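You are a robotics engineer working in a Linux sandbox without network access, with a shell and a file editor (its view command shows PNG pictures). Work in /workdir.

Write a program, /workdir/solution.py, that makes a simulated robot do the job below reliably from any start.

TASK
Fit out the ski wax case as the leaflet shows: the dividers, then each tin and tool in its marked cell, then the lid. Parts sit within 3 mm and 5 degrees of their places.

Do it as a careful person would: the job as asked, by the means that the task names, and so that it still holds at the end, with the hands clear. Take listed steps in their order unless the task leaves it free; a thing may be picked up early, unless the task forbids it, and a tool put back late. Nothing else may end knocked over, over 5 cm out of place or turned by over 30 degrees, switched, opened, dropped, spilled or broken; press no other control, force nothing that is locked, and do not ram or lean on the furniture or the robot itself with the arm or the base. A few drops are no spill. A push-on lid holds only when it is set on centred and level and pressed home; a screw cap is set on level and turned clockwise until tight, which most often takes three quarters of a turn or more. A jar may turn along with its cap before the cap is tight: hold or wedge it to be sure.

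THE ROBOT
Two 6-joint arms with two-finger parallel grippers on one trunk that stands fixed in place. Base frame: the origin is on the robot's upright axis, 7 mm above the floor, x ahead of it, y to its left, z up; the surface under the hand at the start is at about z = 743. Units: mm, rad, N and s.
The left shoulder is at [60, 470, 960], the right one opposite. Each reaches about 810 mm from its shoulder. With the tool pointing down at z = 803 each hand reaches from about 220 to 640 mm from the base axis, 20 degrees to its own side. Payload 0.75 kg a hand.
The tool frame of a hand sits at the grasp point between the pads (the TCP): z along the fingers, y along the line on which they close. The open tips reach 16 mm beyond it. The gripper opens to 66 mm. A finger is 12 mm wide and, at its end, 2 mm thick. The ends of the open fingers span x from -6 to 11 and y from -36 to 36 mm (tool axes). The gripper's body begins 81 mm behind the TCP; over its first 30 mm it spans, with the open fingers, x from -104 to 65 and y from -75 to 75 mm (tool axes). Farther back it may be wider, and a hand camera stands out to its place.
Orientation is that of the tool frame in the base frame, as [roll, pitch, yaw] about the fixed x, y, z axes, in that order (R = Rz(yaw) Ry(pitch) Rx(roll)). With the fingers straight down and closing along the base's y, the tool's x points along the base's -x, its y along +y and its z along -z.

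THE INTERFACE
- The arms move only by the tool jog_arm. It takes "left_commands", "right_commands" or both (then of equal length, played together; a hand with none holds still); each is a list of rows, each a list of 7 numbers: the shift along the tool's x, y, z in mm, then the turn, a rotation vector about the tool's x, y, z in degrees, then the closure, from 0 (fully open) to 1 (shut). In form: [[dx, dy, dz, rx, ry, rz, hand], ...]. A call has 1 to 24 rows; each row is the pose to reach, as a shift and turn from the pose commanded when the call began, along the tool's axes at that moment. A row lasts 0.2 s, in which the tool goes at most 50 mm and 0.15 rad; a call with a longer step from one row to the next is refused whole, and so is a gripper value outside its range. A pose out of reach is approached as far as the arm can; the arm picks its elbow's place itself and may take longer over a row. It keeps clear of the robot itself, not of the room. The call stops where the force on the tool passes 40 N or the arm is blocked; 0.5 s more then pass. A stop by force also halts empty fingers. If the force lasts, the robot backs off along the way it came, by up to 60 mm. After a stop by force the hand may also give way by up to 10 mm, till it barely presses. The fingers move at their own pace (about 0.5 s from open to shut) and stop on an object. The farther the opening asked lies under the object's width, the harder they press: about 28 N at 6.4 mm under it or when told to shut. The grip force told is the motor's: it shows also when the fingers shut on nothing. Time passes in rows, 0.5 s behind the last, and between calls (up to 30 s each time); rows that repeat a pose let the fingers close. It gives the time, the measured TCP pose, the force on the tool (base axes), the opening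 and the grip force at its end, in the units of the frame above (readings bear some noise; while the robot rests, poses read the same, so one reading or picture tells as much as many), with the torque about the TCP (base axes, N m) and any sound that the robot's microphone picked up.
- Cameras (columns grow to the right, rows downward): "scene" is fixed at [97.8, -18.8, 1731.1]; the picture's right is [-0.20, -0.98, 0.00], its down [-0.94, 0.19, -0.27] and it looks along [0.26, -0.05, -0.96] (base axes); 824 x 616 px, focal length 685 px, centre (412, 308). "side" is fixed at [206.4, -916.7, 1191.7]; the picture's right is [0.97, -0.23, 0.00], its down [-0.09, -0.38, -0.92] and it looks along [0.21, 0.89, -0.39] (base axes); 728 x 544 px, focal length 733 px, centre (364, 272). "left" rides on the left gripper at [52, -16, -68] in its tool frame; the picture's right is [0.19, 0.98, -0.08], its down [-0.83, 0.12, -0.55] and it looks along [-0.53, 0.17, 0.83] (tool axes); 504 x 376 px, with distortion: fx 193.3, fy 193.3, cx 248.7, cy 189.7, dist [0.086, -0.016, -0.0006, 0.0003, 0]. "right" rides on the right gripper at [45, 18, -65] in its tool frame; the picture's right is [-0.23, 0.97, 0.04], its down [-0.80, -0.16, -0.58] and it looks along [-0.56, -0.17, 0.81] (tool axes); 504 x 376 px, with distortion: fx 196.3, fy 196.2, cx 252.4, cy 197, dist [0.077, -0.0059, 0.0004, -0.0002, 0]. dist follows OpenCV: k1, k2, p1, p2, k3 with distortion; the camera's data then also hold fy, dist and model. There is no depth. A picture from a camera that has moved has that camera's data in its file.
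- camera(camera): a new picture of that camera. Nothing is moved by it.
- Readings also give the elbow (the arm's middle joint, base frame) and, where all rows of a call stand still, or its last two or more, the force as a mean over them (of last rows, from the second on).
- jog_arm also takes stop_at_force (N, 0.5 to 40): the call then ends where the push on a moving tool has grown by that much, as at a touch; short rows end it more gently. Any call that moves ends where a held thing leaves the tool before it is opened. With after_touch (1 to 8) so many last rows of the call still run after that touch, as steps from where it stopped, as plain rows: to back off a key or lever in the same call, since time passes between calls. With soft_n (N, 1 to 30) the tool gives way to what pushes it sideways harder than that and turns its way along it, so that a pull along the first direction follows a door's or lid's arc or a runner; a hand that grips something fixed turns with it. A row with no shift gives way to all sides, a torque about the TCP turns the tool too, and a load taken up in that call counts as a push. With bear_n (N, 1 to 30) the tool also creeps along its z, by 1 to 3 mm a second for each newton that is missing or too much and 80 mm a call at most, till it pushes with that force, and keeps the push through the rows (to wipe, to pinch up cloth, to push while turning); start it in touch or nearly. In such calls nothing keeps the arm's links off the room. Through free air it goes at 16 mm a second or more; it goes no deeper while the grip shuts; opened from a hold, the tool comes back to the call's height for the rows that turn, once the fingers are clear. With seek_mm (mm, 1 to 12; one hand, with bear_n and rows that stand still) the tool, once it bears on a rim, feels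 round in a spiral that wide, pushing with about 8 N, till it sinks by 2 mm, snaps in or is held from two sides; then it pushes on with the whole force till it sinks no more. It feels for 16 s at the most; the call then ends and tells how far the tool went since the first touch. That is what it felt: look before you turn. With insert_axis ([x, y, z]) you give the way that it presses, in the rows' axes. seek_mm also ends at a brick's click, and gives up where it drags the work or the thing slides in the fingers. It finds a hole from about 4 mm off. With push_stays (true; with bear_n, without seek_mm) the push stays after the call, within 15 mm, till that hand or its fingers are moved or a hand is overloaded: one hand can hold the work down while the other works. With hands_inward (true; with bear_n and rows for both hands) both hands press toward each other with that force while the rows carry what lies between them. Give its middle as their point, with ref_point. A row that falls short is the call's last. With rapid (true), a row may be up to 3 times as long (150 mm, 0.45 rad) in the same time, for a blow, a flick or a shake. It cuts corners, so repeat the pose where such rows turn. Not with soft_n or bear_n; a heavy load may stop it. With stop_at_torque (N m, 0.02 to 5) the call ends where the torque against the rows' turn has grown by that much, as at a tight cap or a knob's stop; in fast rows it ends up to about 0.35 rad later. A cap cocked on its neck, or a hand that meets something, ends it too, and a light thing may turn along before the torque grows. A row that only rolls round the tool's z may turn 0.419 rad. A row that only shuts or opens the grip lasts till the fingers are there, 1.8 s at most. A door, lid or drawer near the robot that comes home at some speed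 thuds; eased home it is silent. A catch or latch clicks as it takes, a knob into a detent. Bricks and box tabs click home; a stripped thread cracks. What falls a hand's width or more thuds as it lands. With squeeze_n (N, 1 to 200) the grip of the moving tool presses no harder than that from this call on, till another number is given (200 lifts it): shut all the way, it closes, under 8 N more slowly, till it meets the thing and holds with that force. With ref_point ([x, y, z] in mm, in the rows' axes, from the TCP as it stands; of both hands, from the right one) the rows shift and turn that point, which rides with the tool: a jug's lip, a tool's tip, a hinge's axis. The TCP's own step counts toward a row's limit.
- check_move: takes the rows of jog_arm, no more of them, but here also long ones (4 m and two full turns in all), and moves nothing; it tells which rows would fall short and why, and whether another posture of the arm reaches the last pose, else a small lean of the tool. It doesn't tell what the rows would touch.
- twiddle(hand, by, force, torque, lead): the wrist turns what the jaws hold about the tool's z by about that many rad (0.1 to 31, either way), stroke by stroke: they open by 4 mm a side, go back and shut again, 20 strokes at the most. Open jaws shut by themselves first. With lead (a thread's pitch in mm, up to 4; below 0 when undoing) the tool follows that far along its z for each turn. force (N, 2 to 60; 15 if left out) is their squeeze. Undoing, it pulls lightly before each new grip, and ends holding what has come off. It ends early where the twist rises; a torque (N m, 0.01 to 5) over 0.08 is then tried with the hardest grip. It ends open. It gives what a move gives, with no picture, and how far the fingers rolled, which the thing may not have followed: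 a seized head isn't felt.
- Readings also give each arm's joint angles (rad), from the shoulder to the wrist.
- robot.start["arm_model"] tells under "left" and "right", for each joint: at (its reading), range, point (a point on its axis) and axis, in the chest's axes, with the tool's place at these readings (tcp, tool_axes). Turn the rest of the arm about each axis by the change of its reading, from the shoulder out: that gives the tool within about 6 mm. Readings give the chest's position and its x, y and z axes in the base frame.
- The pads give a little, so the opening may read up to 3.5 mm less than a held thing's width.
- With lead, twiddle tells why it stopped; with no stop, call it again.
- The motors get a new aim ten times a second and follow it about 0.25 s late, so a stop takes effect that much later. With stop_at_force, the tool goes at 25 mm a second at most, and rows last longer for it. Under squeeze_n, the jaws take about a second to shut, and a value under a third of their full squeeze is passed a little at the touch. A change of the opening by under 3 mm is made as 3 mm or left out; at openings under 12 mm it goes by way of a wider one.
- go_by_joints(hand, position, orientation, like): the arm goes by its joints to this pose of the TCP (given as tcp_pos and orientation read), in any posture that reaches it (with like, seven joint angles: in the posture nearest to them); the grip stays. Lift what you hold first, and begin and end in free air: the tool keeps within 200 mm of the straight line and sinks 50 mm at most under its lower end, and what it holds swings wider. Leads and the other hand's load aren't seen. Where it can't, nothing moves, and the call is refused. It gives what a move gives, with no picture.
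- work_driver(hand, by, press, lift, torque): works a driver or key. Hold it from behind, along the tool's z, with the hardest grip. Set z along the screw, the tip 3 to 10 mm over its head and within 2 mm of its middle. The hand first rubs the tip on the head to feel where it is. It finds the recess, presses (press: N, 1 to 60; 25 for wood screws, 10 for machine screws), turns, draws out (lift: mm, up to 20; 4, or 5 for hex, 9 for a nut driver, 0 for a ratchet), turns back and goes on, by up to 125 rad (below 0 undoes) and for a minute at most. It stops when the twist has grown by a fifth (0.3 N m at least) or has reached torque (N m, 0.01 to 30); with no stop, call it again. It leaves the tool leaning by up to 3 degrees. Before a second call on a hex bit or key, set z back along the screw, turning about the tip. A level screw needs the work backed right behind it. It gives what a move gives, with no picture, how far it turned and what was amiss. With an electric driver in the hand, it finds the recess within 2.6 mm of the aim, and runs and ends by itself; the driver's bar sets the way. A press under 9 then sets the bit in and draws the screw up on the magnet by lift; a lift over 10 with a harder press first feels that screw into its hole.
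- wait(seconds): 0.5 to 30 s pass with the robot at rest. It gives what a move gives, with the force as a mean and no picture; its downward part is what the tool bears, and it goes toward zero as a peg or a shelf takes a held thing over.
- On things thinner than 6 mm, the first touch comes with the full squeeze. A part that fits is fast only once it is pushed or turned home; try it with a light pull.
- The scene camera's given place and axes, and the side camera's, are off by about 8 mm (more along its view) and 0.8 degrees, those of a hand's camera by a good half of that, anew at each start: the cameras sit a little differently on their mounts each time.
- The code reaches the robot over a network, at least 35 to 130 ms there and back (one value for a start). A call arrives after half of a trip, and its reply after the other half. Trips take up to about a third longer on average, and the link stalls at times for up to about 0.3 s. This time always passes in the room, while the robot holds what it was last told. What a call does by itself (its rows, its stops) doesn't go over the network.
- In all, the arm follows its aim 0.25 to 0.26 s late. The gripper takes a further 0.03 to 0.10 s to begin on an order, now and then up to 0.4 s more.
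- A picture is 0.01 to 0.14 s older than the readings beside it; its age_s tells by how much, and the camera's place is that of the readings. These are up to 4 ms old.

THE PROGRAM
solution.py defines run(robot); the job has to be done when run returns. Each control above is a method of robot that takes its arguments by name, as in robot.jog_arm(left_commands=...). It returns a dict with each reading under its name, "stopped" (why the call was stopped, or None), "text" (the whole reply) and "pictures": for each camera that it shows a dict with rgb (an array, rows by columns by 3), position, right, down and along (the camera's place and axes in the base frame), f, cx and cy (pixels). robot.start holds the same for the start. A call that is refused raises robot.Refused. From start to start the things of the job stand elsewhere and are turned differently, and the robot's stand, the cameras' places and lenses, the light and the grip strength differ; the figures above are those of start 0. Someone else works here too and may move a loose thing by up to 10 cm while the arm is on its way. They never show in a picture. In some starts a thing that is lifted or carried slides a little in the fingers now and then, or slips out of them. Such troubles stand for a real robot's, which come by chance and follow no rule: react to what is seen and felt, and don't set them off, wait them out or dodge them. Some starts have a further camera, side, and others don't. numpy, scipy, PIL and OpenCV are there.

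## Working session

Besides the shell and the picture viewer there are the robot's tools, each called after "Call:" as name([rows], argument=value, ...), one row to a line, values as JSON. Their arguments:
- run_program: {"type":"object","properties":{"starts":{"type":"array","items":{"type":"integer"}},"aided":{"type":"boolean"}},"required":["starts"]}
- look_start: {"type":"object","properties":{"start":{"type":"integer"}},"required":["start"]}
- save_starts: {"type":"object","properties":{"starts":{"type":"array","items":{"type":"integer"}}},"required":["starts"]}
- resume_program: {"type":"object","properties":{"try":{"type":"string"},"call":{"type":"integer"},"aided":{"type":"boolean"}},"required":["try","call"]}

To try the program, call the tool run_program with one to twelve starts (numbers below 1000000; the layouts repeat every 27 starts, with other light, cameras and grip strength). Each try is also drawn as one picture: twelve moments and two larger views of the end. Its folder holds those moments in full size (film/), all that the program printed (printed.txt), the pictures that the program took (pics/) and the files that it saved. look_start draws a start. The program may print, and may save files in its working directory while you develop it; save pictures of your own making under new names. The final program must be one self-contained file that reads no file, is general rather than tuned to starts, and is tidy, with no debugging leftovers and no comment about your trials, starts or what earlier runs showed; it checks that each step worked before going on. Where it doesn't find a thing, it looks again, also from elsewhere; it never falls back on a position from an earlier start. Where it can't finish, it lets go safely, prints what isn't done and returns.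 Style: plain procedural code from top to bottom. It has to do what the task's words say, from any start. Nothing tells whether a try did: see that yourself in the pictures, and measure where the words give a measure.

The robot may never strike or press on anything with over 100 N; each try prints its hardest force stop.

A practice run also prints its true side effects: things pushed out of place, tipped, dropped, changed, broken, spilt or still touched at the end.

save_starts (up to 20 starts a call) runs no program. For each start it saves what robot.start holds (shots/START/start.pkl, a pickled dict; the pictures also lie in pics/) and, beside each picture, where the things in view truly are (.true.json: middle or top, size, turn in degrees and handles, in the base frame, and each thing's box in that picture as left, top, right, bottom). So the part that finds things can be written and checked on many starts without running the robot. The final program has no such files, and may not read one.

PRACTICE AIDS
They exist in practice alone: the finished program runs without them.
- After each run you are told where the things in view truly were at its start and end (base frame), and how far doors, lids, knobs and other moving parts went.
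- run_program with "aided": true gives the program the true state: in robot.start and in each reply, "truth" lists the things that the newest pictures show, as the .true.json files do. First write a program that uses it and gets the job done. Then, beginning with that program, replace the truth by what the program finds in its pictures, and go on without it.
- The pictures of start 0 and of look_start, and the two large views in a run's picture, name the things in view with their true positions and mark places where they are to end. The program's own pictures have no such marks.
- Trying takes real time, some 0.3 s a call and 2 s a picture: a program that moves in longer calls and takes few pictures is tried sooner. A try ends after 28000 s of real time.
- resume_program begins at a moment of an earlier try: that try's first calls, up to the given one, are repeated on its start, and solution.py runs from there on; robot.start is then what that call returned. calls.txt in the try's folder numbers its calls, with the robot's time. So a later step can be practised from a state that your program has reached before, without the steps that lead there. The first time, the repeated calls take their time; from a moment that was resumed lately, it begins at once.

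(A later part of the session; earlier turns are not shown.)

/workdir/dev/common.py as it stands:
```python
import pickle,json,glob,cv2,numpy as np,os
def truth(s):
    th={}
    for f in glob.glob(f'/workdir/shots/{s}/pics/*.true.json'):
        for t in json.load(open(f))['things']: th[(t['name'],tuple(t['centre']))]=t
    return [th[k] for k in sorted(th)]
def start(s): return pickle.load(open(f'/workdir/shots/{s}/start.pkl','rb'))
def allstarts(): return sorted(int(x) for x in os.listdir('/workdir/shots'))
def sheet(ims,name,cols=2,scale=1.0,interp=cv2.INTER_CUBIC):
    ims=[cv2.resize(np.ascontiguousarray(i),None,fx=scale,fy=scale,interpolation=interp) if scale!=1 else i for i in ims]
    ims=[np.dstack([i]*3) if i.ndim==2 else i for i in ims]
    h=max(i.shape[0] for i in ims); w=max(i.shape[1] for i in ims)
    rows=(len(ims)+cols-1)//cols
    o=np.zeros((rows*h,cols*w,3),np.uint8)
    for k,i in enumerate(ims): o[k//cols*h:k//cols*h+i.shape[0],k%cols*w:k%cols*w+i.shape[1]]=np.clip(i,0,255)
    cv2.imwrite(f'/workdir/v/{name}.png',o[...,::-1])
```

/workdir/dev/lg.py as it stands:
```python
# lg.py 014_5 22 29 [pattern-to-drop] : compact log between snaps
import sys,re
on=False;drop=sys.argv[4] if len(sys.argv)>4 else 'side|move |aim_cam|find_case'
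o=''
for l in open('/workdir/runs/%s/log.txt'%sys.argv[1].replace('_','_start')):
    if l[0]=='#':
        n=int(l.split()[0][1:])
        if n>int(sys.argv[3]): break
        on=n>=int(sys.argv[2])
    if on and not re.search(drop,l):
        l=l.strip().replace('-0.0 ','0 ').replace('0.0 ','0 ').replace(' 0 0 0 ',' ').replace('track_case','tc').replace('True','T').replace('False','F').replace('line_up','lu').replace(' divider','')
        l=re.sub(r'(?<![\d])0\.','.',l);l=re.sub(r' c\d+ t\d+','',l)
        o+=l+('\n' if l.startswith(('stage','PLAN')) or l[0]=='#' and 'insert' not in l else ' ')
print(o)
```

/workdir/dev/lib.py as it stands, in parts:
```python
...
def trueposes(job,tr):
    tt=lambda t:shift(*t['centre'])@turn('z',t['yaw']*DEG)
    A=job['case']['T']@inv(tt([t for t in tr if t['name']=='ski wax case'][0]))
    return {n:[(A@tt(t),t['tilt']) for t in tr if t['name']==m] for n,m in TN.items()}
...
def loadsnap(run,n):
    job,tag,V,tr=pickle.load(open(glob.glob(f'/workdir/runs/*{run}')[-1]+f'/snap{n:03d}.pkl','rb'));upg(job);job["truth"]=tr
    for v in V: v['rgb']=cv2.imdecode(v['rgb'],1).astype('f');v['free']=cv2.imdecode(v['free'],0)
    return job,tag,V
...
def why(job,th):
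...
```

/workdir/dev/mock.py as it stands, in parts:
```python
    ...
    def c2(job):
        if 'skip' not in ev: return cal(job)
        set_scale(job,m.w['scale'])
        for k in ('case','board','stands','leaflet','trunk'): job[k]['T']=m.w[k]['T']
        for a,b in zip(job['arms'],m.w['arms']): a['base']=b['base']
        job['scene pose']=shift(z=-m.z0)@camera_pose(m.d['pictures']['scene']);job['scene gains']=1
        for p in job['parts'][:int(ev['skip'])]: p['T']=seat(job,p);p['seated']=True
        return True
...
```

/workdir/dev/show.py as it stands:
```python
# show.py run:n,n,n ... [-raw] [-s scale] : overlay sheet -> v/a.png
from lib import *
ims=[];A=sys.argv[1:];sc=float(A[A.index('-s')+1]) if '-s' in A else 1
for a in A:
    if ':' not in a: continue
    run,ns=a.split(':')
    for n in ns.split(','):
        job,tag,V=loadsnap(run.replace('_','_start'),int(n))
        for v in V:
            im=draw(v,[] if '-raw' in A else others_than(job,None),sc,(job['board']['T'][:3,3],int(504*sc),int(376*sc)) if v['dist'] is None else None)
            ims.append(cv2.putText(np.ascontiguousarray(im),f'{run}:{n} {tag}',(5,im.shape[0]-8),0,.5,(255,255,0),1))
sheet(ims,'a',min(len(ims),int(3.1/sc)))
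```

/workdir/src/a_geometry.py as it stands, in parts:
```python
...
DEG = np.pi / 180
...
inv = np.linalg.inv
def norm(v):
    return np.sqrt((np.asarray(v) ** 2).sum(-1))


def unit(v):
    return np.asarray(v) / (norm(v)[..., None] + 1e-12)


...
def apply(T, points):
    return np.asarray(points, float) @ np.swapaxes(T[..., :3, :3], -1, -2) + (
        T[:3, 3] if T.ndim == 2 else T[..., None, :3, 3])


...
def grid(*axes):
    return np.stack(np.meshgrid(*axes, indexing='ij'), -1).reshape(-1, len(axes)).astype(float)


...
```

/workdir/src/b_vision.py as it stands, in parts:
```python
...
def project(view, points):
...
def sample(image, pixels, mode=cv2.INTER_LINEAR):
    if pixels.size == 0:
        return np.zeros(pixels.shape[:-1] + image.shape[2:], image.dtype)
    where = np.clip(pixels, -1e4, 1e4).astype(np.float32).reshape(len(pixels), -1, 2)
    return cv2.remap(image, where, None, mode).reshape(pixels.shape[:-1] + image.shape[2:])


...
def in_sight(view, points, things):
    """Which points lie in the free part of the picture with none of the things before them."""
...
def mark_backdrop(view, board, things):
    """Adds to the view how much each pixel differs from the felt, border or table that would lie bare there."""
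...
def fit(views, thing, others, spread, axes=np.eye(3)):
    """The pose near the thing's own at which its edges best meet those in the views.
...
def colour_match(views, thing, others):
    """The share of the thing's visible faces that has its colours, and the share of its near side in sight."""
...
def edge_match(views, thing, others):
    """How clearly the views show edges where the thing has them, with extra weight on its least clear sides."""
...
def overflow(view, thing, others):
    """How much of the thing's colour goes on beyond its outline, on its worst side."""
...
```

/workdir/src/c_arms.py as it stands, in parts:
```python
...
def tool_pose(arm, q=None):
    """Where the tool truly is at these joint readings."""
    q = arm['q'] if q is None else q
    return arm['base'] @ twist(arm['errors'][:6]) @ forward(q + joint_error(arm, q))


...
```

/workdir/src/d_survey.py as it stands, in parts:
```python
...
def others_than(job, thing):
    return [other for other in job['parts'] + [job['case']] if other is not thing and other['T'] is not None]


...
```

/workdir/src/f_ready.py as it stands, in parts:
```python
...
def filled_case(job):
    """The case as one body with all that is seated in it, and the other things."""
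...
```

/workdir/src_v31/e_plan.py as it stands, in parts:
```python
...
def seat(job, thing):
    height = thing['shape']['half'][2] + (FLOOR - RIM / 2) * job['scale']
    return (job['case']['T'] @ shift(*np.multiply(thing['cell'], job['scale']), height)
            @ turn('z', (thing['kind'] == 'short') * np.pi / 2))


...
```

```bash
cd /workdir; cd dev; python lg.py 016_15 63 68; python lg.py 016_15 80 87; echo; python lg.py 016_18 52 60; echo; python lg.py 016_20 50 57;python lg.py 016_20 64 71
```

```text
#63 insert blue tin stage 19.24 0 18.03 [-.4 -.6 18.0 -.2 .2 -.0] [0 -1.0 1.8]
tc T .54 [-.2 0 .1] held (.56 .58) [1.0 .3 -1.5 0 3.7 -.0] 34.30 #64 insert blue tin stage -.50 0 3.02 [-1.4 1.0 1.8 .3 3.9 -.1] [-.3 .6 4.0]
centre [-.4 1.6 1.8] lu [-1.5 .3 1.7 0 .1 -.0] lu [1.5 -1.0 2.0 -.1 -.1 .0] lu [.4 -.3 1.7 -.2 -.1 -.1] tc T .56 [.8 1.2 .1] held (.59 .50) [.2 .6 -.2 0 .3 .0] 34.30 #65 insert blue tin centre [-.7 1.2 1.9] lu [-.2 0 1.9 .2 -.2 .1] tc T .57 [-.1 .1 -.0] held (.28 .32) [2.0 .1 -1.9 0 1.2 .0] 34.30 #66 insert blue tin centre [-2.4 1.8 3.1] lu [-.9 .6 3.1 .2 .1 -.0] lu [1.1 .1 3.2 0 -.1 .2] lu [1.1 0 2.8 0 -.4 -.2] lu [-1.3 -.6 2.7 .1 0 .0] lu [.5 .3 2.7 0 -.2 -.1] tc T .60 [1.6 2.4 -.4] tc F .71 [2.3 3.2 -.5] held (.38 .50) [-5.5 -.1 5.5 0 -.7 -.0] 34.30 #67 insert blue tin tc T .74 [.5 -.1 .0] #68 placed blue tin F (.69 .77) [3.1 -.6 -.2 .8 -1.4 .0] 2.64 .94

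#80 insert purple tin stage 75 0 73.42 [0 -1.1 73.4 .1 .1 .2] [-6.2 7.0 -1.8]
tc T .75 [-.1 .3 .1] held (.79 .72) [.2 0 -.2 0 0 .0] 34.00 #81 insert purple tin stage 36.74 0 35.24 [-.7 -2.1 35.1 -.3 .1 -.4] [1.0 -.2 1.8]
tc T .73 [-.1 -.1 .1] held (.61 .58) [0 -.1 -.1 0 0 .0] 34.00 #82 insert purple tin stage 19.24 0 17.97 [-.9 .1 17.9 .1 .1 .2] [2.3 -1.6 1.0]
tc T .70 [-.1 -.2 .0] held (.85 .70) [.1 0 -.1 0 -.1 .0] 34.00 #83 insert purple tin stage -.50 0 -.38 [-.6 -.2 -.4 0 .1 -.4] [1.3 -1.9 1.5]
centre [-.2 .5 -.4] tc T .82 [.3 -.1 -.1] #84 placed purple tin F (.81 .79) [-1.7 -1.1 -.6 -.2 -1.3 -.3] 2.48 .90
#85 survey (.77 .64 .31 .69 .61 .64 .69)
PLAN (purple tin left 1.43 1 45.64 15.00 .00 [0 0 11.7])
refine purple tin .91 .89 .90 [-.1 .3 .1] 4.93 #86 pick purple tin T
#87 placed purple tin F (.83 .83) [-2.0 -1.1 -.4 -.8 -1.3 -1.0] 2.76 .90
refine purple tin .89 .93 .86 [.4 -.4 -.6] 4.38 

#52 insert green tin stage 75 0 74.75 [-.1 .8 74.3 -.1 -1.4 -.1] [.3 -.5 1.5]
tc T .81 [.2 .2 -.0] held (.75 .71) [.1 -.1 .5 0 .2 -.0] 33.10 #53 insert green tin stage 36.00 0 33.27 [1.7 -1.5 33.2 -.2 -.3 .1] [0 -.1 1.5]
tc T .80 [0 .5 -.0] held (.82 .83) [-.6 .2 .6 0 -1.2 .0] 33.10 #54 insert green tin stage 18.50 0 16.23 [1.0 .4 15.9 .3 -1.0 -.2] [-1.8 1.3 1.2]
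tc T .77 [-.3 -.3 -.1] held (.93 .78) [.2 0 -.3 0 .1 -.0] 33.10 #55 insert green tin stage -.50 0 1.04 [1.3 .8 1.0 -.1 .2 .1] [-2.4 4.3 3.6]
centre [-1.2 -.9 1.0] lu [0 0 .8 .2 -.2 .0] tc T .83 [-1.0 -.2 .1] held (.82 .64) [0 .1 -.1 0 0 .0] 33.10 #56 insert green tin centre [.3 -1.1 .9] tc T .78 [-.1 -.1 -.1] #57 placed green tin F (.82 .74) [-2.3 .8 0 -.6 .8 -.1] 2.41 .98
#58 survey (.76 .88 .80 .80 .96 .37 .79 .74 .76)
PLAN (green tin right 1.06 1 44.61 7.50 .00 [0 0 11.0])
refine green tin .67 .94 1.00 [1.0 -.8 -1.3] 4.05 #59 pick green tin T
#60 placed green tin F (.86 .78) [2.1 -3.2 -1.4 -.3 -1.3 -.2] 2.99 .94
refine green tin .84 .95 .97 [-.2 -.3 .5] 4.29 

#50 insert green tin stage 75 0 76.32 [1.3 -2.7 76.0 -.3 1.0 -.5] [3.2 4.8 -2.4]
tc T .78 [-.1 -.2 -.1] held (.77 .70) [-.1 .1 .3 0 .5 -.0] 34.60 #51 insert green tin stage 36.70 0 35.78 [-1.8 1.1 35.5 -.1 .9 .4] [.6 2.4 1.0]
tc T .67 [-.3 -.1 -.2] held (.56 .47) [0 -.1 .2 0 .4 .0] 34.60 #52 insert green tin stage 19.20 0 17.46 [-.9 -.6 17.3 .1 .5 .2] [.6 1.3 1.5]
tc T .59 [.2 -.5 -.2] held (.47 .50) [-3.1 -.1 2.8 0 -.4 -.0] 34.60 #53 insert green tin stage -.50 0 -.77 [3.9 1.3 -1.0 0 -.7 .1] [-1.3 -.9 3.6]
centre [4.0 1.0 -1.0] lu [.2 -.4 -.6 .1 -.2 .0] tc T .59 [.5 -1.7 .7] held (.60 .53) [0 .1 0 0 -.2 .0] 34.60 #54 insert green tin centre [2.7 .1 -.5] lu [-.5 1.2 .2 .1 -.3 .0] lu [.7 -.5 -1.0 .1 -.1 -.3] tc T .59 [.2 -2.1 .8] held (.64 .58) [.1 .1 0 0 -.2 .0] 34.60 #55 insert green tin centre [3.6 -.5 -1.0] lu [0 .4 -.6 .1 -.3 .1] tc T .54 [.2 -2.1 .5] held (.59 .49) [0 -.2 .0] 34.60 #56 insert green tin tc T .77 [.3 .4 .7] #57 placed green tin F (.65 .70) [-2.4 1.1 -.1 .4 -.2 -1.2] 2.58 .96

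#64 insert blue tin stage 75 0 73.77 [-2.1 1.1 73.6 .1 .4 .2] [2.0 -6.2 -2.3]
tc T .58 [-.1 -.1 .0] held (.62 .57) [0 -.1 -.2 0 -.2 .0] 34.20 #65 insert blue tin stage 36.70 0 34.34 [-1.0 -.3 34.2 .4 0 -.2] [-.4 .5 1.1]
tc T .59 [-.2 .7 .2] held (.49 .50 .26 .31 .42 .23 .24) [-.4 .2 .6 0 -.7 .0] 34.20 #66 insert blue tin stage 19.20 0 17.59 [-.2 0 17.3 0 -.8 -.0] [0 -.9 1.1]
tc T .63 [.2 -.1 .0] held (.84 .80) [-.1 0 .1 0 .1 .0] 34.20 #67 insert blue tin stage -.50 0 -.32 [0 .9 -.4 0 .3 .2] [-1.2 2.7 3.3]
centre [.7 .6 -.4] tc T .70 [.1 -.7 -.1] #68 placed blue tin F (.80 .78) [-2.5 .6 -.7 .9 -1.2 .3] 2.95 .99
#69 survey (1.00 .74 .85 .89 .88 .47 .77 .62)
PLAN (blue tin right .74 1 45.59 7.50 .00 [0 0 11.7])
refine blue tin .91 .95 1.00 [-.6 .7 -.5] 4.33 #70 pick blue tin T
#71 placed blue tin F (.86 .88) [3.2 -1.5 -1.1 -.1 -1.3 .3] 2.64 .94
refine blue tin .85 .95 1.00 [.2 .2 .0] 4.29 
```

```bash
cd /workdir/dev && cat > rel.py <<'EOF'
# rel.py RUN : at release, measured vs true offsets in the tool's frame
from lib import *
R=[]
for d in sorted(glob.glob(f'/workdir/runs/{sys.argv[1]}_start*')):
    prev=None
    for l in open(d+'/log.txt'):
        w=l.split()
        if l[0]=='#':
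            if w[3]=='placed' and prev=='insert' and w[4] not in('long','short','lid'):
                n=int(w[0][1:]);o=[]
                for k in (n-1,n):
                    job,tag,V,tr=pickle.load(open(d+'/snap%03d.pkl'%k,'rb'));th=[p for p in job['parts'] if p['name'].startswith(w[4])][0]
                    if k<n: T=tool_pose(job['worker']);B=np.c_[unit(T[:2,0]),unit(T[:2,1])]
                    P=trueposes(job,tr)[th['name']]
                    if P: o+=[((X_-seat(job,th))[:2,3])@B for X_ in (th['T'],P[0][0])]
                if len(o)==4: R.append((th['kind']=='tin',np.array(o)))
            prev=w[3]
for tin in (True,False):
    A=np.array([o for t,o in R if t==tin]);print('tins' if tin else 'blocks',len(A))
    for nm,v in (('held meas',A[:,0]),('held true',A[:,1]),('held err',A[:,0]-A[:,1]),('placed meas',A[:,2]),('placed true',A[:,3]),('placed err',A[:,2]-A[:,3]),('true move',A[:,3]-A[:,1])): print(' ',nm,v.mean(0),v.std(0),np.percentile(norm(v),[50,90,100]))
EOF
python rel.py 016; python rel.py 015; python show.py 016_15:64,66,67 016_20:53
```

```text
tins 69
  held meas [-0.038  0.027] [0.739 0.489] [0.678 1.037 3.504]
  held true [0.479 0.116] [1.012 0.924] [1.193 2.043 3.395]
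  held err [-0.517 -0.089] [0.944 0.795] [0.885 2.012 5.177]
  placed meas [0.657 0.029] [1.006 0.651] [1.045 2.1   3.204]
  placed true [0.759 0.102] [1.252 0.993] [1.419 2.762 3.549]
  placed err [-0.101 -0.073] [0.592 0.607] [0.684 1.287 1.971]
  true move [ 0.279 -0.013] [0.939 0.536] [1.    1.415 5.   ]
blocks 30
  held meas [-0.052  0.063] [0.508 0.525] [0.722 1.012 1.095]
  held true [ 0.65  -0.095] [0.914 0.907] [1.252 2.115 2.653]
  held err [-0.702  0.158] [1.013 0.821] [1.186 2.144 3.627]
  placed meas [0.473 0.007] [0.795 0.683] [1.062 1.724 1.952]
  placed true [ 0.548 -0.143] [1.031 0.916] [1.291 2.131 2.642]
  placed err [-0.075  0.15 ] [0.681 0.66 ] [0.841 1.541 1.857]
  true move [-0.102 -0.048] [0.417 0.588] [0.009 1.409 1.417]
tins 77
  held meas [-0.824 -0.02 ] [1.441 0.639] [1.053 2.41  6.148]
  held true [-0.252  0.011] [1.306 0.909] [1.146 2.497 3.613]
  held err [-0.572 -0.031] [0.963 0.661] [0.947 2.294 3.214]
  placed meas [-0.099  0.033] [1.271 0.713] [1.084 2.097 3.623]
  placed true [-0.113  0.1  ] [1.475 0.917] [1.311 2.741 3.613]
  placed err [ 0.014 -0.067] [0.586 0.469] [0.591 1.143 1.657]
  true move [0.139 0.089] [0.64  0.536] [0.848 1.413 2.241]
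blocks 36
  held meas [-0.336 -0.018] [0.827 0.606] [0.918 1.642 2.182]
  held true [ 0.004 -0.179] [0.94  1.049] [1.108 2.153 3.547]
  held err [-0.34   0.162] [0.668 0.783] [0.843 1.599 2.825]
  placed meas [-0.019 -0.114] [0.691 0.904] [0.797 1.861 2.597]
  placed true [ 0.112 -0.153] [0.939 0.958] [1.105 2.108 2.639]
  placed err [-0.131  0.038] [0.645 0.581] [0.735 1.273 1.463]
  true move [0.108 0.027] [0.313 0.375] [0.002 1.    1.415]
```

View /workdir/v/a.png

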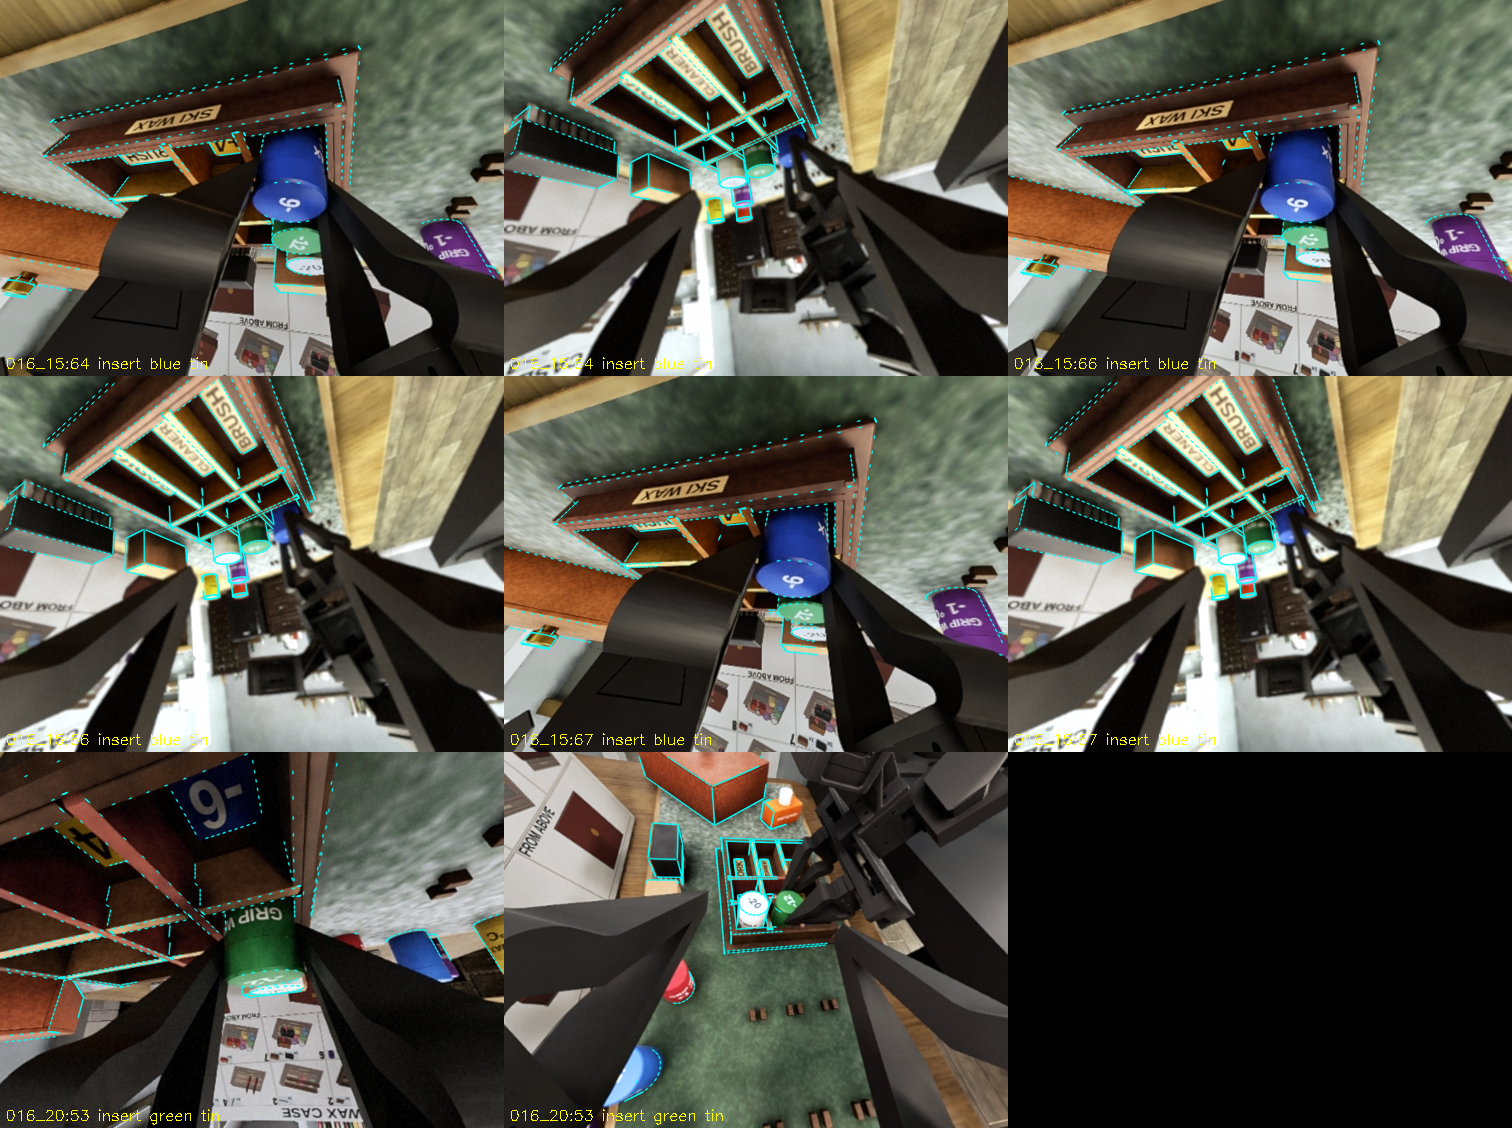

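```bash
cd /workdir/dev && cat > rel2.py <<'EOF'
import os;os.environ['OMP_NUM_THREADS']=os.environ['OPENBLAS_NUM_THREADS']='1'
from lib import *
def one(d):
    R=[];run_=d.split('/')[-1];ins=[]
    for l in open(d+'/log.txt'):
        w=l.split()
        if l[0]=='#':
            n=int(w[0][1:])
            if w[3]=='placed' and len(ins)>3 and w[4] not in('long','short','lid'):
                g=lambda job:[p for p in job['parts'] if p['name'].startswith(w[4])][0]
                jp,_,VP=loadsnap(run_,n);job,_,V=loadsnap(run_,n-1);th=g(job);arm=job['worker'];T=tool_pose(arm)
                bx=np.r_[unit(T[:2,0]),0];B=np.c_[bx,np.cross(bx,Z),Z]
                ref=(g(jp)['T']-seat(jp,g(jp)))[:3,3]@B;o=[ref]
                for k in (ins[0],ins[1],ins[2],ins[-1]):
                    H=pickle.load(open(d+'/snap%03d.pkl'%k,'rb'))[0]['worker']['hold']
                    o.append((T@H-seat(job,th))[:3,3]@B-ref)
                o.append((seat(job,th)-seat(jp,th))[:3,3]@B)
                case,oth=filled_case(job);S=seat(job,th)
                C=fit(V[:1],case,oth,[1,1,1.5,.006,.006,.006]);o.append((C@inv(case['T'])@S-S)[:3,3]@B)
                o.append([arm['force'][2],np.arcsin(T[2,0])/DEG,0])
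                R.append((th['kind']=='tin',np.array(o)))
            ins=ins+[n] if w[3]=='insert' else []
    return R
from multiprocessing import Pool
R=sum(Pool(2).map(one,sorted(glob.glob(f'/workdir/runs/{sys.argv[1]}_start*'))),[])
for tin in (True,False):
    A=np.array([o for t,o in R if t==tin]);print('tins' if tin else 'blocks',len(A))
    for nm,v in list(zip(('ref','hover','36','19','last','case before-after','case 6dof','force,lean'),A.transpose(1,0,2)))+[('36 6dof',A[:,2]-A[:,6]),('last 6dof',A[:,4]-A[:,6]),('36 after',A[:,2]+A[:,5])]: print(' ',nm,np.median(v,0),1.48*np.median(abs(v-np.median(v,0)),0),np.percentile(norm(v[:,:2]),[50,90,100]))
    print(np.corrcoef(np.c_[A[:,2],A[:,5,0],A[:,6],A[:,7,:2]].T)[[0,2]])
EOF
python rel2.py 016
```

```text
tins 69
  ref [ 0.65   0.021 -0.047] [0.842 0.71  0.223] [1.045 2.105 3.204]
  hover [-0.379 -0.041  0.369] [0.643 0.43  0.873] [0.745 1.787 3.358]
  36 [-0.365 -0.042  0.328] [0.587 0.361 0.643] [0.733 1.594 3.901]
  19 [-0.475  0.005  0.088] [0.606 0.388 0.459] [0.774 1.607 2.542]
  last [-0.512 -0.067 -0.003] [0.612 0.462 0.675] [0.8   1.778 5.22 ]
  case before-after [0.137 0.089 0.   ] [0.287 0.425 0.   ] [0.411 0.905 3.283]
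  case 6dof [-0.006 -0.047 -0.364] [0.199 0.239 0.847] [0.239 0.775 2.841]
  force,lean [ 4.    -7.089  0.   ] [ 2.072 12.115  0.   ] [12.772 31.492 61.238]
  36 6dof [-0.372  0.071  0.507] [0.501 0.339 0.683] [0.65  1.487 5.715]
  last 6dof [-0.493  0.034  0.308] [0.42  0.343 0.402] [0.641 1.871 4.805]
  36 after [-0.313 -0.038  0.328] [0.615 0.353 0.643] [0.611 1.426 6.948]
[[ 1.     0.157  0.627 -0.004  0.129  0.287 -0.083  0.008 -0.082]
 [ 0.627  0.15   1.    -0.002  0.094  0.303  0.121 -0.167 -0.208]]
blocks 30
  ref [ 0.579 -0.057 -0.069] [0.683 0.71  0.274] [1.061 1.724 1.952]
  hover [-0.351  0.068  0.069] [0.57  0.391 0.985] [0.544 1.536 2.213]
  36 [-0.346  0.147 -0.002] [0.516 0.243 0.862] [0.636 1.552 1.958]
  19 [-0.23   0.134 -0.117] [0.506 0.306 0.596] [0.536 1.443 1.945]
  last [-0.522  0.107 -0.221] [0.835 0.352 0.699] [0.941 1.762 2.19 ]
  case before-after [-0.018  0.035  0.   ] [0.3   0.443 0.   ] [0.405 0.872 1.417]
  case 6dof [-0.03   0.01  -0.382] [0.208 0.3   0.734] [0.359 0.732 1.055]
  force,lean [3.75  0.001 0.   ] [ 1.85  11.196  0.   ] [10.585 23.464 29.479]
  36 6dof [-0.256  0.059  0.33 ] [0.532 0.43  0.752] [0.605 1.655 1.954]
  last 6dof [-0.525  0.03   0.225] [1.014 0.394 1.064] [0.963 1.712 2.549]
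  36 after [-0.248  0.057 -0.002] [0.579 0.437 0.862] [0.672 1.345 1.982]
[[ 1.    -0.203  0.097 -0.525  0.244 -0.125 -0.416 -0.102  0.295]
 [ 0.097 -0.328  1.    -0.293  0.372  0.315  0.271 -0.137 -0.173]]
```

```bash
cd /workdir/dev && python lg.py 016_15 100 130; python - <<'EOF'
from lib import *
for n in (1,85,103,):
    job,tag,V=loadsnap('016_start15',n);th=job['parts'][9];print(tag,th['name'],th['match'],th['T'][:3].round(1).tolist(),trueposes(job,job['truth'])[th['name']][0][0][:3,3])
why(job,th)
EOF
python show.py 016_15:103,104,105
```

```text
#100 insert red tin stage -.50 0 -.49 [.8 -.5 -.6 0 -.2 -.1] [-.6 -1.6 5.1]
centre [-.9 0 -.6] tc T .83 [.6 0 .0] #101 placed red tin T (.76 .77) [.4 -.7 0 -.2 -.5 -.2] .82 1.00
#102 survey (.31 .69 .64 .64 .70)
#103 closer yellow tin 0
#104 closer yellow tin 0
#105 closer yellow tin 0
#106 closer yellow tin 0
#107 closer yellow tin 0
#108 closer yellow tin 0
#109 closer yellow tin 0
PLAN None
#110 survey (0 .68 .64 .64 .70)
#111 closer yellow tin 0
#112 closer yellow tin 0
#113 closer yellow tin 0
#114 closer yellow tin 0
#115 closer yellow tin 0
#116 closer yellow tin 0
PLAN None
#117 survey (.31 .67 .63 .63 .70)
#118 closer yellow tin 0
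#119 closer yellow tin 0
#120 closer yellow tin 0
#121 closer yellow tin 0
#122 closer yellow tin 0
#123 closer yellow tin 0
#124 closer yellow tin 0
PLAN None
#125 survey (.27 .68 .64 .64 .71)
END 644 1210.90 1219.47 111.23 Traceback (most recent call last):
  File "<stdin>", line 3, in <module>
  File "/workdir/dev/lib.py", line 23, in trueposes
    A=job['case']['T']@inv(tt([t for t in tr if t['name']=='ski wax case'][0]))
                              ~~~~~~~~~~~~~~~~~~~~~~~~~~~~~~~~~~~~~~~~~~~~^^^
IndexError: list index out of range
```

View /workdir/v/a.png

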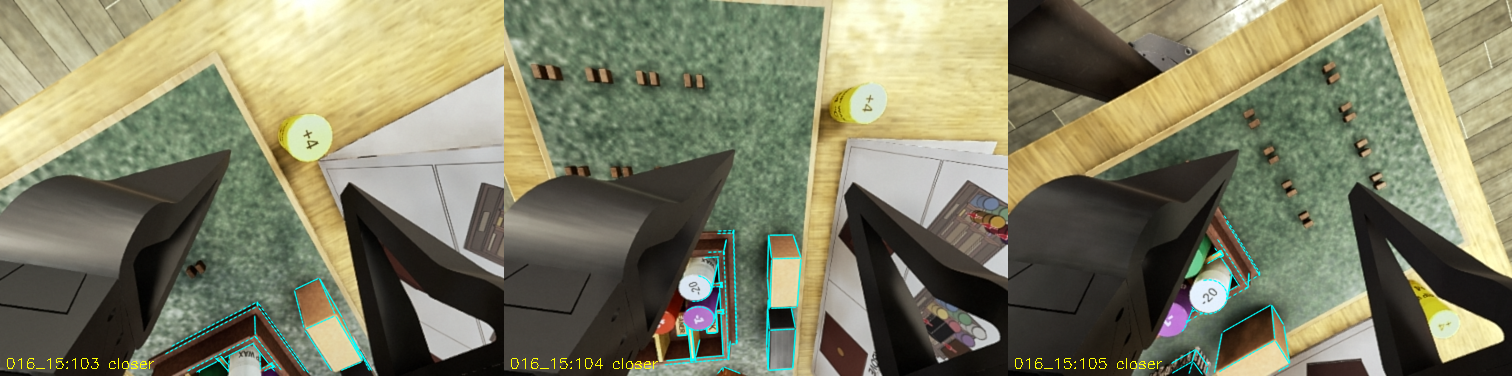

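```bash
cd /workdir/dev && cat > t.py <<'EOF'
from lib import *
job,tag,V0=loadsnap('016_start15',102);th=job['parts'][9];print(th['T'][:3].round(1).tolist(),trueposes(job,job['truth'])[th['name']][0][0][:3,3],[a['gains'] for a in job['arms']],job['scene gains'])
th['T']=trueposes(job,job['truth'])[th['name']][0][0]
for n in (102,103,104):
    V=loadsnap('016_start15',n)[2];v=V[0];o=others_than(job,th);g=dict(th,T=fit(V,th,o,[3,3,1,.01,.01,0]))
    c0=colour_match(V,g,o);mark_backdrop(v,job['board'],others_than(job,None))
    print(n,edge_match(V,g,o),c0,colour_match(V,g,o),overflow(v,g,o))
    F=g['shape']['faces'];P=apply(g['T'],F[:,:3]+.3*F[:,3:]);s=in_sight(v,P,[g]+o)
    for nm,m in (('top',F[:,5]>.5),('side',abs(F[:,5])<.5)):
        px=project(v,P[s&m]);c=np.median(sample(v['rgb'],px),0);print('  ',nm,c,cv2.cvtColor(c[None,None]/255,cv2.COLOR_RGB2HSV).ravel(),np.median(sample(v['novel'],px)))
    c=sample(v['rgb'],project(v,apply(g['T'],grid([-45,45],[-45,45],[-27]))));print(cv2.cvtColor(c[None]/255,cv2.COLOR_RGB2HSV)[0].round(2).tolist())
EOF
python t.py; cat ev1.py; python show.py 016_15:102 -s 1.5
```

```text
import os;os.environ['OMP_NUM_THREADS']=os.environ['OPENBLAS_NUM_THREADS']='1'
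from scan import *
cv2.setNumThreads(1)
def check(job,tr,v):
    P=trueposes(job,tr);bad=[]
    for n in P:
      for T,_ in P[n]:
        L=[p for p in job['parts'] if p['name']==n]
        if not L: continue
        e=min(999 if p['T'] is None else norm(T[:2,3]-p['T'][:2,3]) for p in L);t=dict(L[0],T=T);c,sh=colour_match([v],t,[])
        if e>8 and sh>.9: t['T']=fit([v],t,[],[3,3,0,0,0,.01]);bad.append('%s e%d m%d true e%d c%d o%d'%(n,e,100*L[0]['match'],100*edge_match([v],t,[]),100*colour_match([v],t,[])[0],100*overflow(v,t,[])))
    return bad
def one(s):
    job,d,z0=truejob(s);take_readings(job,d)
    for p in job['parts']: p['T']=None
    v=make_view(d['pictures']['scene'],shift(z=-z0)@pickle.load(open('cams.pkl','rb'))[s])
    for a in job['arms']: mask_arm(v,a)
    if colour_match([v],job['case'],[])[1]<.3: return
    register_scene(job,v)
    v['rgb']=np.minimum(v['rgb']*white_balance(job,[v]),255).astype('f');survey(job,[v]);b=check(job,truth(s),v)
    if b: print(s,'%.2f'%edge_match([v],job['board'],[]),b,flush=True)
    if b:
        w=dict(v,rgb=draw(v,others_than(job,None),2,None,(255,0,255)).astype('f'),focal=v['focal']*2,centre=v['centre']*2+.5)
        return cv2.putText(rectify(w,job['board']['T']@shift(0,20)@turn('z',-np.pi/2),(220,420),1.1)[0].astype('u1'),str(s),(5,20),0,.7,(0,255,255),2)
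if __name__=='__main__':
    from multiprocessing import Pool
    ims=[i for i in Pool(2).map(one,[int(a) for a in sys.argv[1:]] or [s for s in allstarts() if s in pickle.load(open('cams.pkl','rb'))],1) if i is not None];print(len(ims));sheet(ims[:6],'a',2)Traceback (most recent call last):
  File "/workdir/dev/t.py", line 2, in <module>
    job,tag,V0=loadsnap('016_start15',102);th=job['parts'][9];print(th['T'][:3].round(1).tolist(),trueposes(job,job['truth'])[th['name']][0][0][:3,3],[a['gains'] for a in job['arms']],job['scene gains'])
                                                                                                  ~~~~~~~~~^^^^^^^^^^^^^^^^^^
  File "/workdir/dev/lib.py", line 23, in trueposes
    A=job['case']['T']@inv(tt([t for t in tr if t['name']=='ski wax case'][0]))
                              ~~~~~~~~~~~~~~~~~~~~~~~~~~~~~~~~~~~~~~~~~~~~^^^
IndexError: list index out of range
```

View /workdir/v/a.png

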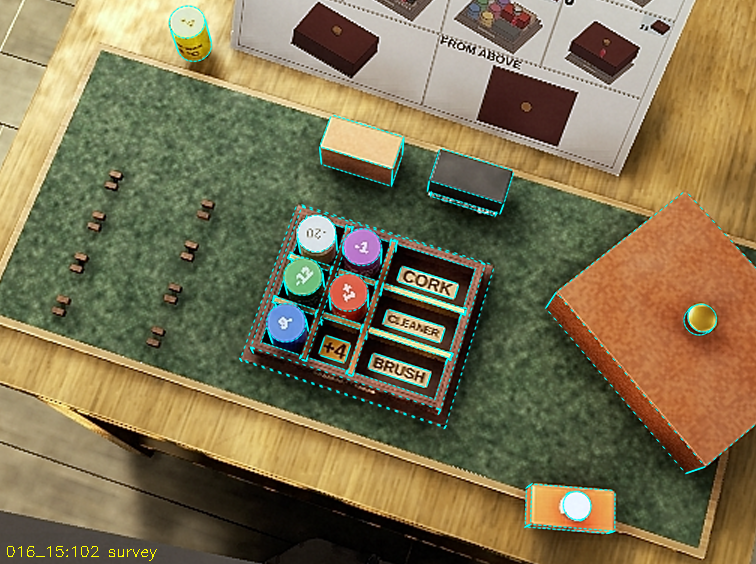

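```bash
cd /workdir/dev && sed -i "s/trueposes(job,job\['truth'\])\[th\['name'\]\]\[0\]\[0\]\[:3,3\],//; /^th\['T'\]=true/d" t.py && python t.py
```

```text
[[-0.2, 1.0, -0.0, 687.2], [-1.0, -0.2, -0.0, 217.2], [-0.0, 0.0, 1.0, 18.8]] [array([1.   , 1.002, 1.002], dtype=float32), array([1.   , 1.002, 1.052], dtype=float32)] [1.    1.066 1.182]
102 0.7334644926118403 (np.float64(0.5756822359163579), np.float64(0.9999999609992568)) (np.float64(0.5684177598463324), np.float64(0.9999999609992568)) 0.8554144
   top [223.046 232.792 200.357] [78.028  0.139  0.913] 0.99999994
   side [184.943 158.881  34.   ] [49.64   0.816  0.725] 0.9999997
[[89.94000244140625, 0.25999999046325684, 0.5], [46.65999984741211, 0.33000001311302185, 0.9399999976158142], [92.25, 0.27000001072883606, 0.5099999904632568], [33.470001220703125, 0.09000000357627869, 0.7099999785423279]]
103 0.8714170296431291 (np.float64(0.2527699211643914), np.float64(0.9999999476515948)) (np.float64(0.24389439274111782), np.float64(0.9999999476515948)) 0.94174457
   top [217.844 234.809 186.896] [81.245  0.204  0.921] 0.9910569
   side [186.504 167.402  48.975] [51.666  0.737  0.731] 1.0
[[103.9000015258789, 0.20999999344348907, 0.5899999737739563], [52.04999923706055, 0.28999999165534973, 0.9300000071525574], [108.25, 0.23000000417232513, 0.4399999976158142], [45.189998626708984, 0.05000000074505806, 0.7799999713897705]]
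104 0.788568285409498 (np.float64(0.31824080236873403), np.float64(0.9999999583817994)) (np.float64(0.31694172992667036), np.float64(0.9999999583817994)) 0.4056638
   top [215.43  229.462 210.617] [104.677   0.082   0.9  ] 0.99972725
   side [185.457 170.93   35.711] [54.179  0.807  0.727] 1.0
[[104.80999755859375, 0.1899999976158142, 0.6000000238418579], [52.66999816894531, 0.25999999046325684, 0.9300000071525574], [105.75, 0.2199999988079071, 0.5099999904632568], [40.060001373291016, 0.029999999329447746, 0.75]]
```

```bash
cd /workdir/dev && python lg.py 016_11 58 64 | cut -c1-300; echo; grep -n -A3 STOPPED ../runs/016_start22/log.txt | cut -c1-200; python lg.py 016_22 84 119 'side|move |aim_cam|find_case|line_up|track_case|refine' | cut -c1-200;  python lg.py 016_22 138 162 'side|move |aim_cam|find_case|line_up|track_case' | cut -c1-200
```

```text
#58 survey (.89 .73 .65 .75 .81 .77 .65 .66)
PLAN (blue tin left .43 1 44.05 .00 .00 [0 0 10.5])
refine blue tin .78 1.00 1.00 [-1.2 .4 .8] -2.20 #59 pick blue tin T
refine blue tin .84 1.00 1.00 [-.1 -.1 -.3] -2.55 #60 last look T
gripped 32.70 34.05 [-.4 1.0 -1.6 0 0 .0] STOPPED jog_arm stopped in row 5 (left hand): the held thing left the tool; the commanded pose is now the measured one TEXT stopped in row 5 (left hand): the held thing left the tool; the commanded pose is now the measured one LOST blue tin [528.2 198.5 106.
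PLAN (blue tin left 1.06 1 44.05 7.50 .00 [0 0 10.5])
refine blue tin .13 .00 1.00 [2.1 2.3 -1.3] -1.64 #62 pick blue tin F
#63 survey (.65 .74 .60 .87 .78 .79 .65 .65)
PLAN (blue tin left 1.99 1 44.05 7.50 .00 [0 0 16.5])
refine blue tin .85 1.00 1.00 [1.9 3.0 -1.2] -1.51 #64 pick blue tin T
refine blue tin .78 1.00 1.00 [0 -.1 -.6] -2.03 

512:STOPPED jog_arm stopped in row 1 (left hand): the held thing left the tool; the commanded pose is now the measured one
513-TEXT stopped in row 1 (left hand): the held thing left the tool; the commanded pose is now the measured one
514-LOST green tin [436.3 215.4 105.3]
515-find_case 0.81 [0.3 -1.5 0.0 0.0 0.0 -0.0]
--
666:STOPPED jog_arm stopped in row 4 (left hand): the held thing left the tool; the commanded pose is now the measured one
667-TEXT stopped in row 4 (left hand): the held thing left the tool; the commanded pose is now the measured one
668-LOST purple tin [555.1 166.0 142.9]
669-find_case 0.80 [0.2 -2.6 0.0 0.0 0.0 -0.0]
#84 ends green tin (.35 .61)
PLAN (green tin left 5.06 1 43.50 45.00 .00 [0 0 16.1])
#85 pick green tin T
#86 survey (.79 .88 .84 .95 .90 .68 .78 .53 .79)
#87 ends green tin (.62 .36)
PLAN (green tin left 5.70 1 43.50 45.00 .00 [0 0 16.1])
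#88 pick green tin T
#89 survey (.77 .88 .82 .96 .90 .68 .77 .53 .79)
#90 ends green tin (.63 .36)
PLAN (blue tin left .30 1 43.50 .00 .00 [0 0 10.1])
#91 pick blue tin T
#92 last look T
gripped 32.40 33.50 [-.6 .5 -1.6 0 0 -.0] held (.57 .63) [.5 -.2 -1.4 0 -.2 .0] 32.40 #93 insert blue tin stage 75 0 75.69 [-.8 1.4 75.6 -.2 0 .2] [-.5 .7 -.2]
held (.67 .61) [.1 -.2 -.5 0 -.1 .0] 32.40 #94 insert blue tin stage 35.20 0 32.05 [-.9 -1.0 31.9 0 .4 -.5] [-.8 1.2 1.0]
held (.43 .63) [-.9 .5 2.6 0 .3 -.0] 32.40 #95 insert blue tin stage 17.70 0 13.55 [1.7 0 13.4 .2 .5 -.2] [1.0 -1.9 .4]
held (.71 .64) [0 0 .2 0 -.2 .0] 32.40 #96 insert blue tin stage -.50 0 -1.10 [-.1 -.2 -1.2 -.3 -.2 .1] [.3 -2.1 1.5]
centre [-.2 0 -1.2] #97 placed blue tin T (.78 .79) [-1.2 -.6 .2 1.1 -1.8 .1] 2.07 .98
#98 survey (.77 .79 .96 .90 .68 .78 .52 .79)
#99 ends green tin (.64 .36)
PLAN (green tin left 7.12 1 43.50 45.00 .00 [0 0 10.1])
#100 pick green tin T
#101 survey (.78 .77 .95 .90 .67 .77 .53 .78)
#102 ends green tin (.60 .35)
PLAN (green tin left 6.06 1 43.50 52.50 .00 [0 0 16.1])
#103 pick green tin T
#104 last look T
gripped 32.40 33.50 [1.3 -.8 -.3 0 0 -.0] held (.45 .53 .06 .41 .41 .47 .16) [.5 .1 -3.7 0 -1.5 .0] 32.20 #105 insert green tin stage 75 0 75.75 [-3.4 -1.6 75.4 -.4 -1.1 -.8] [-.6 1.0 .2]
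held (.55 .55 .09 .41 .37 .39 .14) [.1 -.2 -.9 -.1 -1.0 .0] 32.20 #106 insert green tin stage 35.20 0 33.65 [0 .4 33.4 .1 -.8 .4] [-.2 -1.1 1.4]
held (.49 .49 .26 .34 .38 .35 .26) [-.9 .5 3.7 0 3.0 .0] 32.20 #107 insert green tin stage 17.70 0 15.19 [3.7 2.0 14.1 .2 3.4 .4] [-1.1 1.7 1.5]
held (.36 .48) [-1.7 .1 1.3 0 -4.1 .0] 32.20 #108 insert green tin stage -.50 0 1.94 [6.2 1.8 .7 .3 -4.1 -.0] [.8 3.7 2.6]
centre [6.2 1.8 .7] held (.35 .42) [2.1 0 5.2 0 12.0 -.0] 32.20 #109 insert green tin centre [2.9 2.5 -5.5] held (.23 .32) [1.3 -.5 -4.6 0 -.6 -.0] 32.40 #110 insert green tin centre [-.8 -.8 1.0] #11
#112 survey (.79 .96 .92 .68 .74 .52 .78)
PLAN (purple tin left 1.20 1 43.50 15.00 .00 [0 0 10.1])
#113 pick purple tin T
#114 last look T
gripped 32.40 33.50 [.1 .6 -.8 0 0 -.0] STOPPED jog_arm stopped in row 4 (left hand): the held thing left the tool; the commanded pose is now the measured one TEXT stopped in row 4 (left hand): the he
#116 ends purple tin (.15 .89)
PLAN (purple tin left 4.24 1 43.50 30.00 .00 [0 0 10.1])
#117 pick purple tin F
#118 survey (0 .96 .92 .69 .76 .52 .78)
PLAN (red tin left .81 1 43.50 7.50 .00 [0 0 10.1])
#119 pick red tin T

#138 closer purple tin .36
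#139 closer purple tin .36
#140 closer purple tin .36
#141 closer purple tin .33
#142 closer purple tin .35
#143 closer purple tin .35
refine purple tin .34 .28 1.00 [.8 1.0 .4] -9.94 #144 ends purple tin (.90 .03)
PLAN (purple tin left 9.23 2 47.50 45.00 .00 [0 0 10.1])
refine purple tin .36 .88 1.00 [-2.1 -2.4 9.2] -.96 #145 pick purple tin F
#146 survey (.32 .71 .73 .53 .78)
#147 closer purple tin .34
#148 closer purple tin .37
#149 closer purple tin .39
#150 closer purple tin .39
#151 closer purple tin .37
#152 closer purple tin .38
#153 closer purple tin .38
refine purple tin .42 .63 1.00 [-2.6 1.7 1.2] -8.84 #154 ends purple tin (.03 .90)
PLAN (purple tin left 14.02 2 47.50 60.00 .00 [0 0 16.1])
refine purple tin .68 .99 1.00 [-3.5 -4.2 6.4] -12.61 #155 pick purple tin T
#156 survey (.60 .69 .72 .53 .78)
#157 closer purple tin .60
#158 closer purple tin .61
#159 closer purple tin .60
#160 closer purple tin .60
#161 closer purple tin .61
#162 closer purple tin .60
```

```bash
cd /workdir/dev && cat show.py; python lg.py 016_22 83 88 | cut -c1-400; python lg.py 016_22 163 180 'side|move |aim_cam|find_case|line_up|track_case' | cut -c1-200; python show.py 016_22:85,105,108,117,145,155
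```

```text
# show.py run:n,n,n ... [-raw] [-s scale] : overlay sheet -> v/a.png
from lib import *
ims=[];A=sys.argv[1:];sc=float(A[A.index('-s')+1]) if '-s' in A else 1
for a in A:
    if ':' not in a: continue
    run,ns=a.split(':')
    for n in ns.split(','):
        job,tag,V=loadsnap(run.replace('_','_start'),int(n))
        for v in V:
            im=draw(v,[] if '-raw' in A else others_than(job,None),sc,(job['board']['T'][:3,3],int(504*sc),int(376*sc)) if v['dist'] is None else None)
            ims.append(cv2.putText(np.ascontiguousarray(im),f'{run}:{n} {tag}',(5,im.shape[0]-8),0,.5,(255,255,0),1))
sheet(ims,'a',min(len(ims),int(3.1/sc)))
#83 survey (.64 .88 .82 .96 .90 .68 .80 .53 .79)
refine green tin .72 1.00 1.00 [2.3 4.1 -1.8] -2.11 #84 ends green tin (.35 .61)
PLAN (green tin left 5.06 1 43.50 45.00 .00 [0 0 16.1])
refine green tin .81 .78 1.00 [-.5 -1.9 -1.1] -3.20 #85 pick green tin T
#86 survey (.79 .88 .84 .95 .90 .68 .78 .53 .79)
refine green tin .81 .99 1.00 [1.0 3.4 1.1] -2.23 #87 ends green tin (.62 .36)
PLAN (green tin left 5.70 1 43.50 45.00 .00 [0 0 16.1])
refine green tin .82 .82 1.00 [-.9 -3.4 -1.4] -3.27 #88 pick green tin T

#163 closer purple tin .60
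refine purple tin .90 1.00 1.00 [.2 2.9 1.3] -11.76 #164 ends purple tin (.15 .42)
PLAN (purple tin left 10.15 2 47.50 45.00 .00 [0 0 10.1])
refine purple tin .83 1.00 1.00 [-.9 -3.9 .5] -11.33 #165 pick purple tin T
refine purple tin .88 1.00 .99 [.2 0 -.1] -11.48 #166 last look T
gripped 32.40 33.50 [-.6 -1.4 -.2 0 0 -.0] held (.94 .89) [.5 1.2 -.0] 32.40 #167 down purple tin
held (.96 .91) [-.1 0 .1 .1 .4 -.1] 32.40 #168 down purple tin
refine purple tin .92 1.00 .79 [.4 .6 .1] -1.25 #169 survey (.81 .69 .72 .62 .79)
PLAN (purple tin right 1.96 1 43.50 22.50 .00 [0 0 16.1])
refine purple tin .98 1.00 1.00 [0 3.2 1.4] .14 #170 pick purple tin T
refine purple tin .94 1.00 1.00 [-.3 .1 -1.3] -.99 #171 last look T
gripped 32.20 33.50 [.8 .1 -.7 0 0 -.0] held (.83 .77) [.3 0 .1 -.1 0 -.0] 32.20 #172 insert purple tin stage 75 0 74.42 [2.4 -1.9 74.3 -.4 -.2 .0] [2.3 1.8 -2.6]
held (.68 .64) [0 .1 .1 -.1 0 -.0] 32.20 #173 insert purple tin stage 35.20 0 33.69 [-.8 -.9 33.6 .1 .2 -.0] [.9 .9 1.5]
held (.77 .72) [0 -.1 -.0] 32.20 #174 insert purple tin stage 17.70 0 16.39 [.3 -1.9 16.4 -.1 0 .0] [-1.5 -1.3 .8]
held (.92 .78) [-.1 0 -.2 0 -.6 -.0] 32.20 #175 insert purple tin stage -.50 0 -.67 [0 -1.0 -.8 .2 -.3 -.2] [3.7 1.8 7.6]
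centre [-.7 -.7 -.8] #176 placed purple tin T (.89 .89) [-.2 -.4 0 -.5 -1.0 .0] .64 .97
#177 survey (.68 .72 .54 .79)
PLAN (cork right 1.92 1 43.50 15.00 .00 [14.0 0 15.3])
refine cork .96 1.00 1.00 [-.7 .6 1.9] .52 #178 pick cork T
refine cork 1.00 1.00 1.00 [0 .5 -1.6] -1.23 #179 last look T
gripped 32.90 33.50 [1.9 .7 -2.0 0 0 .0] held (.69 .64) [-.2 .4 0 .1 -.1 .3] 32.90 #180 insert cork stage 75 0 74.67 [1.2 2.6 74.6 -.1 -.1 -.3] [5.1 6.5 -1.2]
held (.72 .74) [0 -.1 .6 .1 1.2 .1] 32.90 
```

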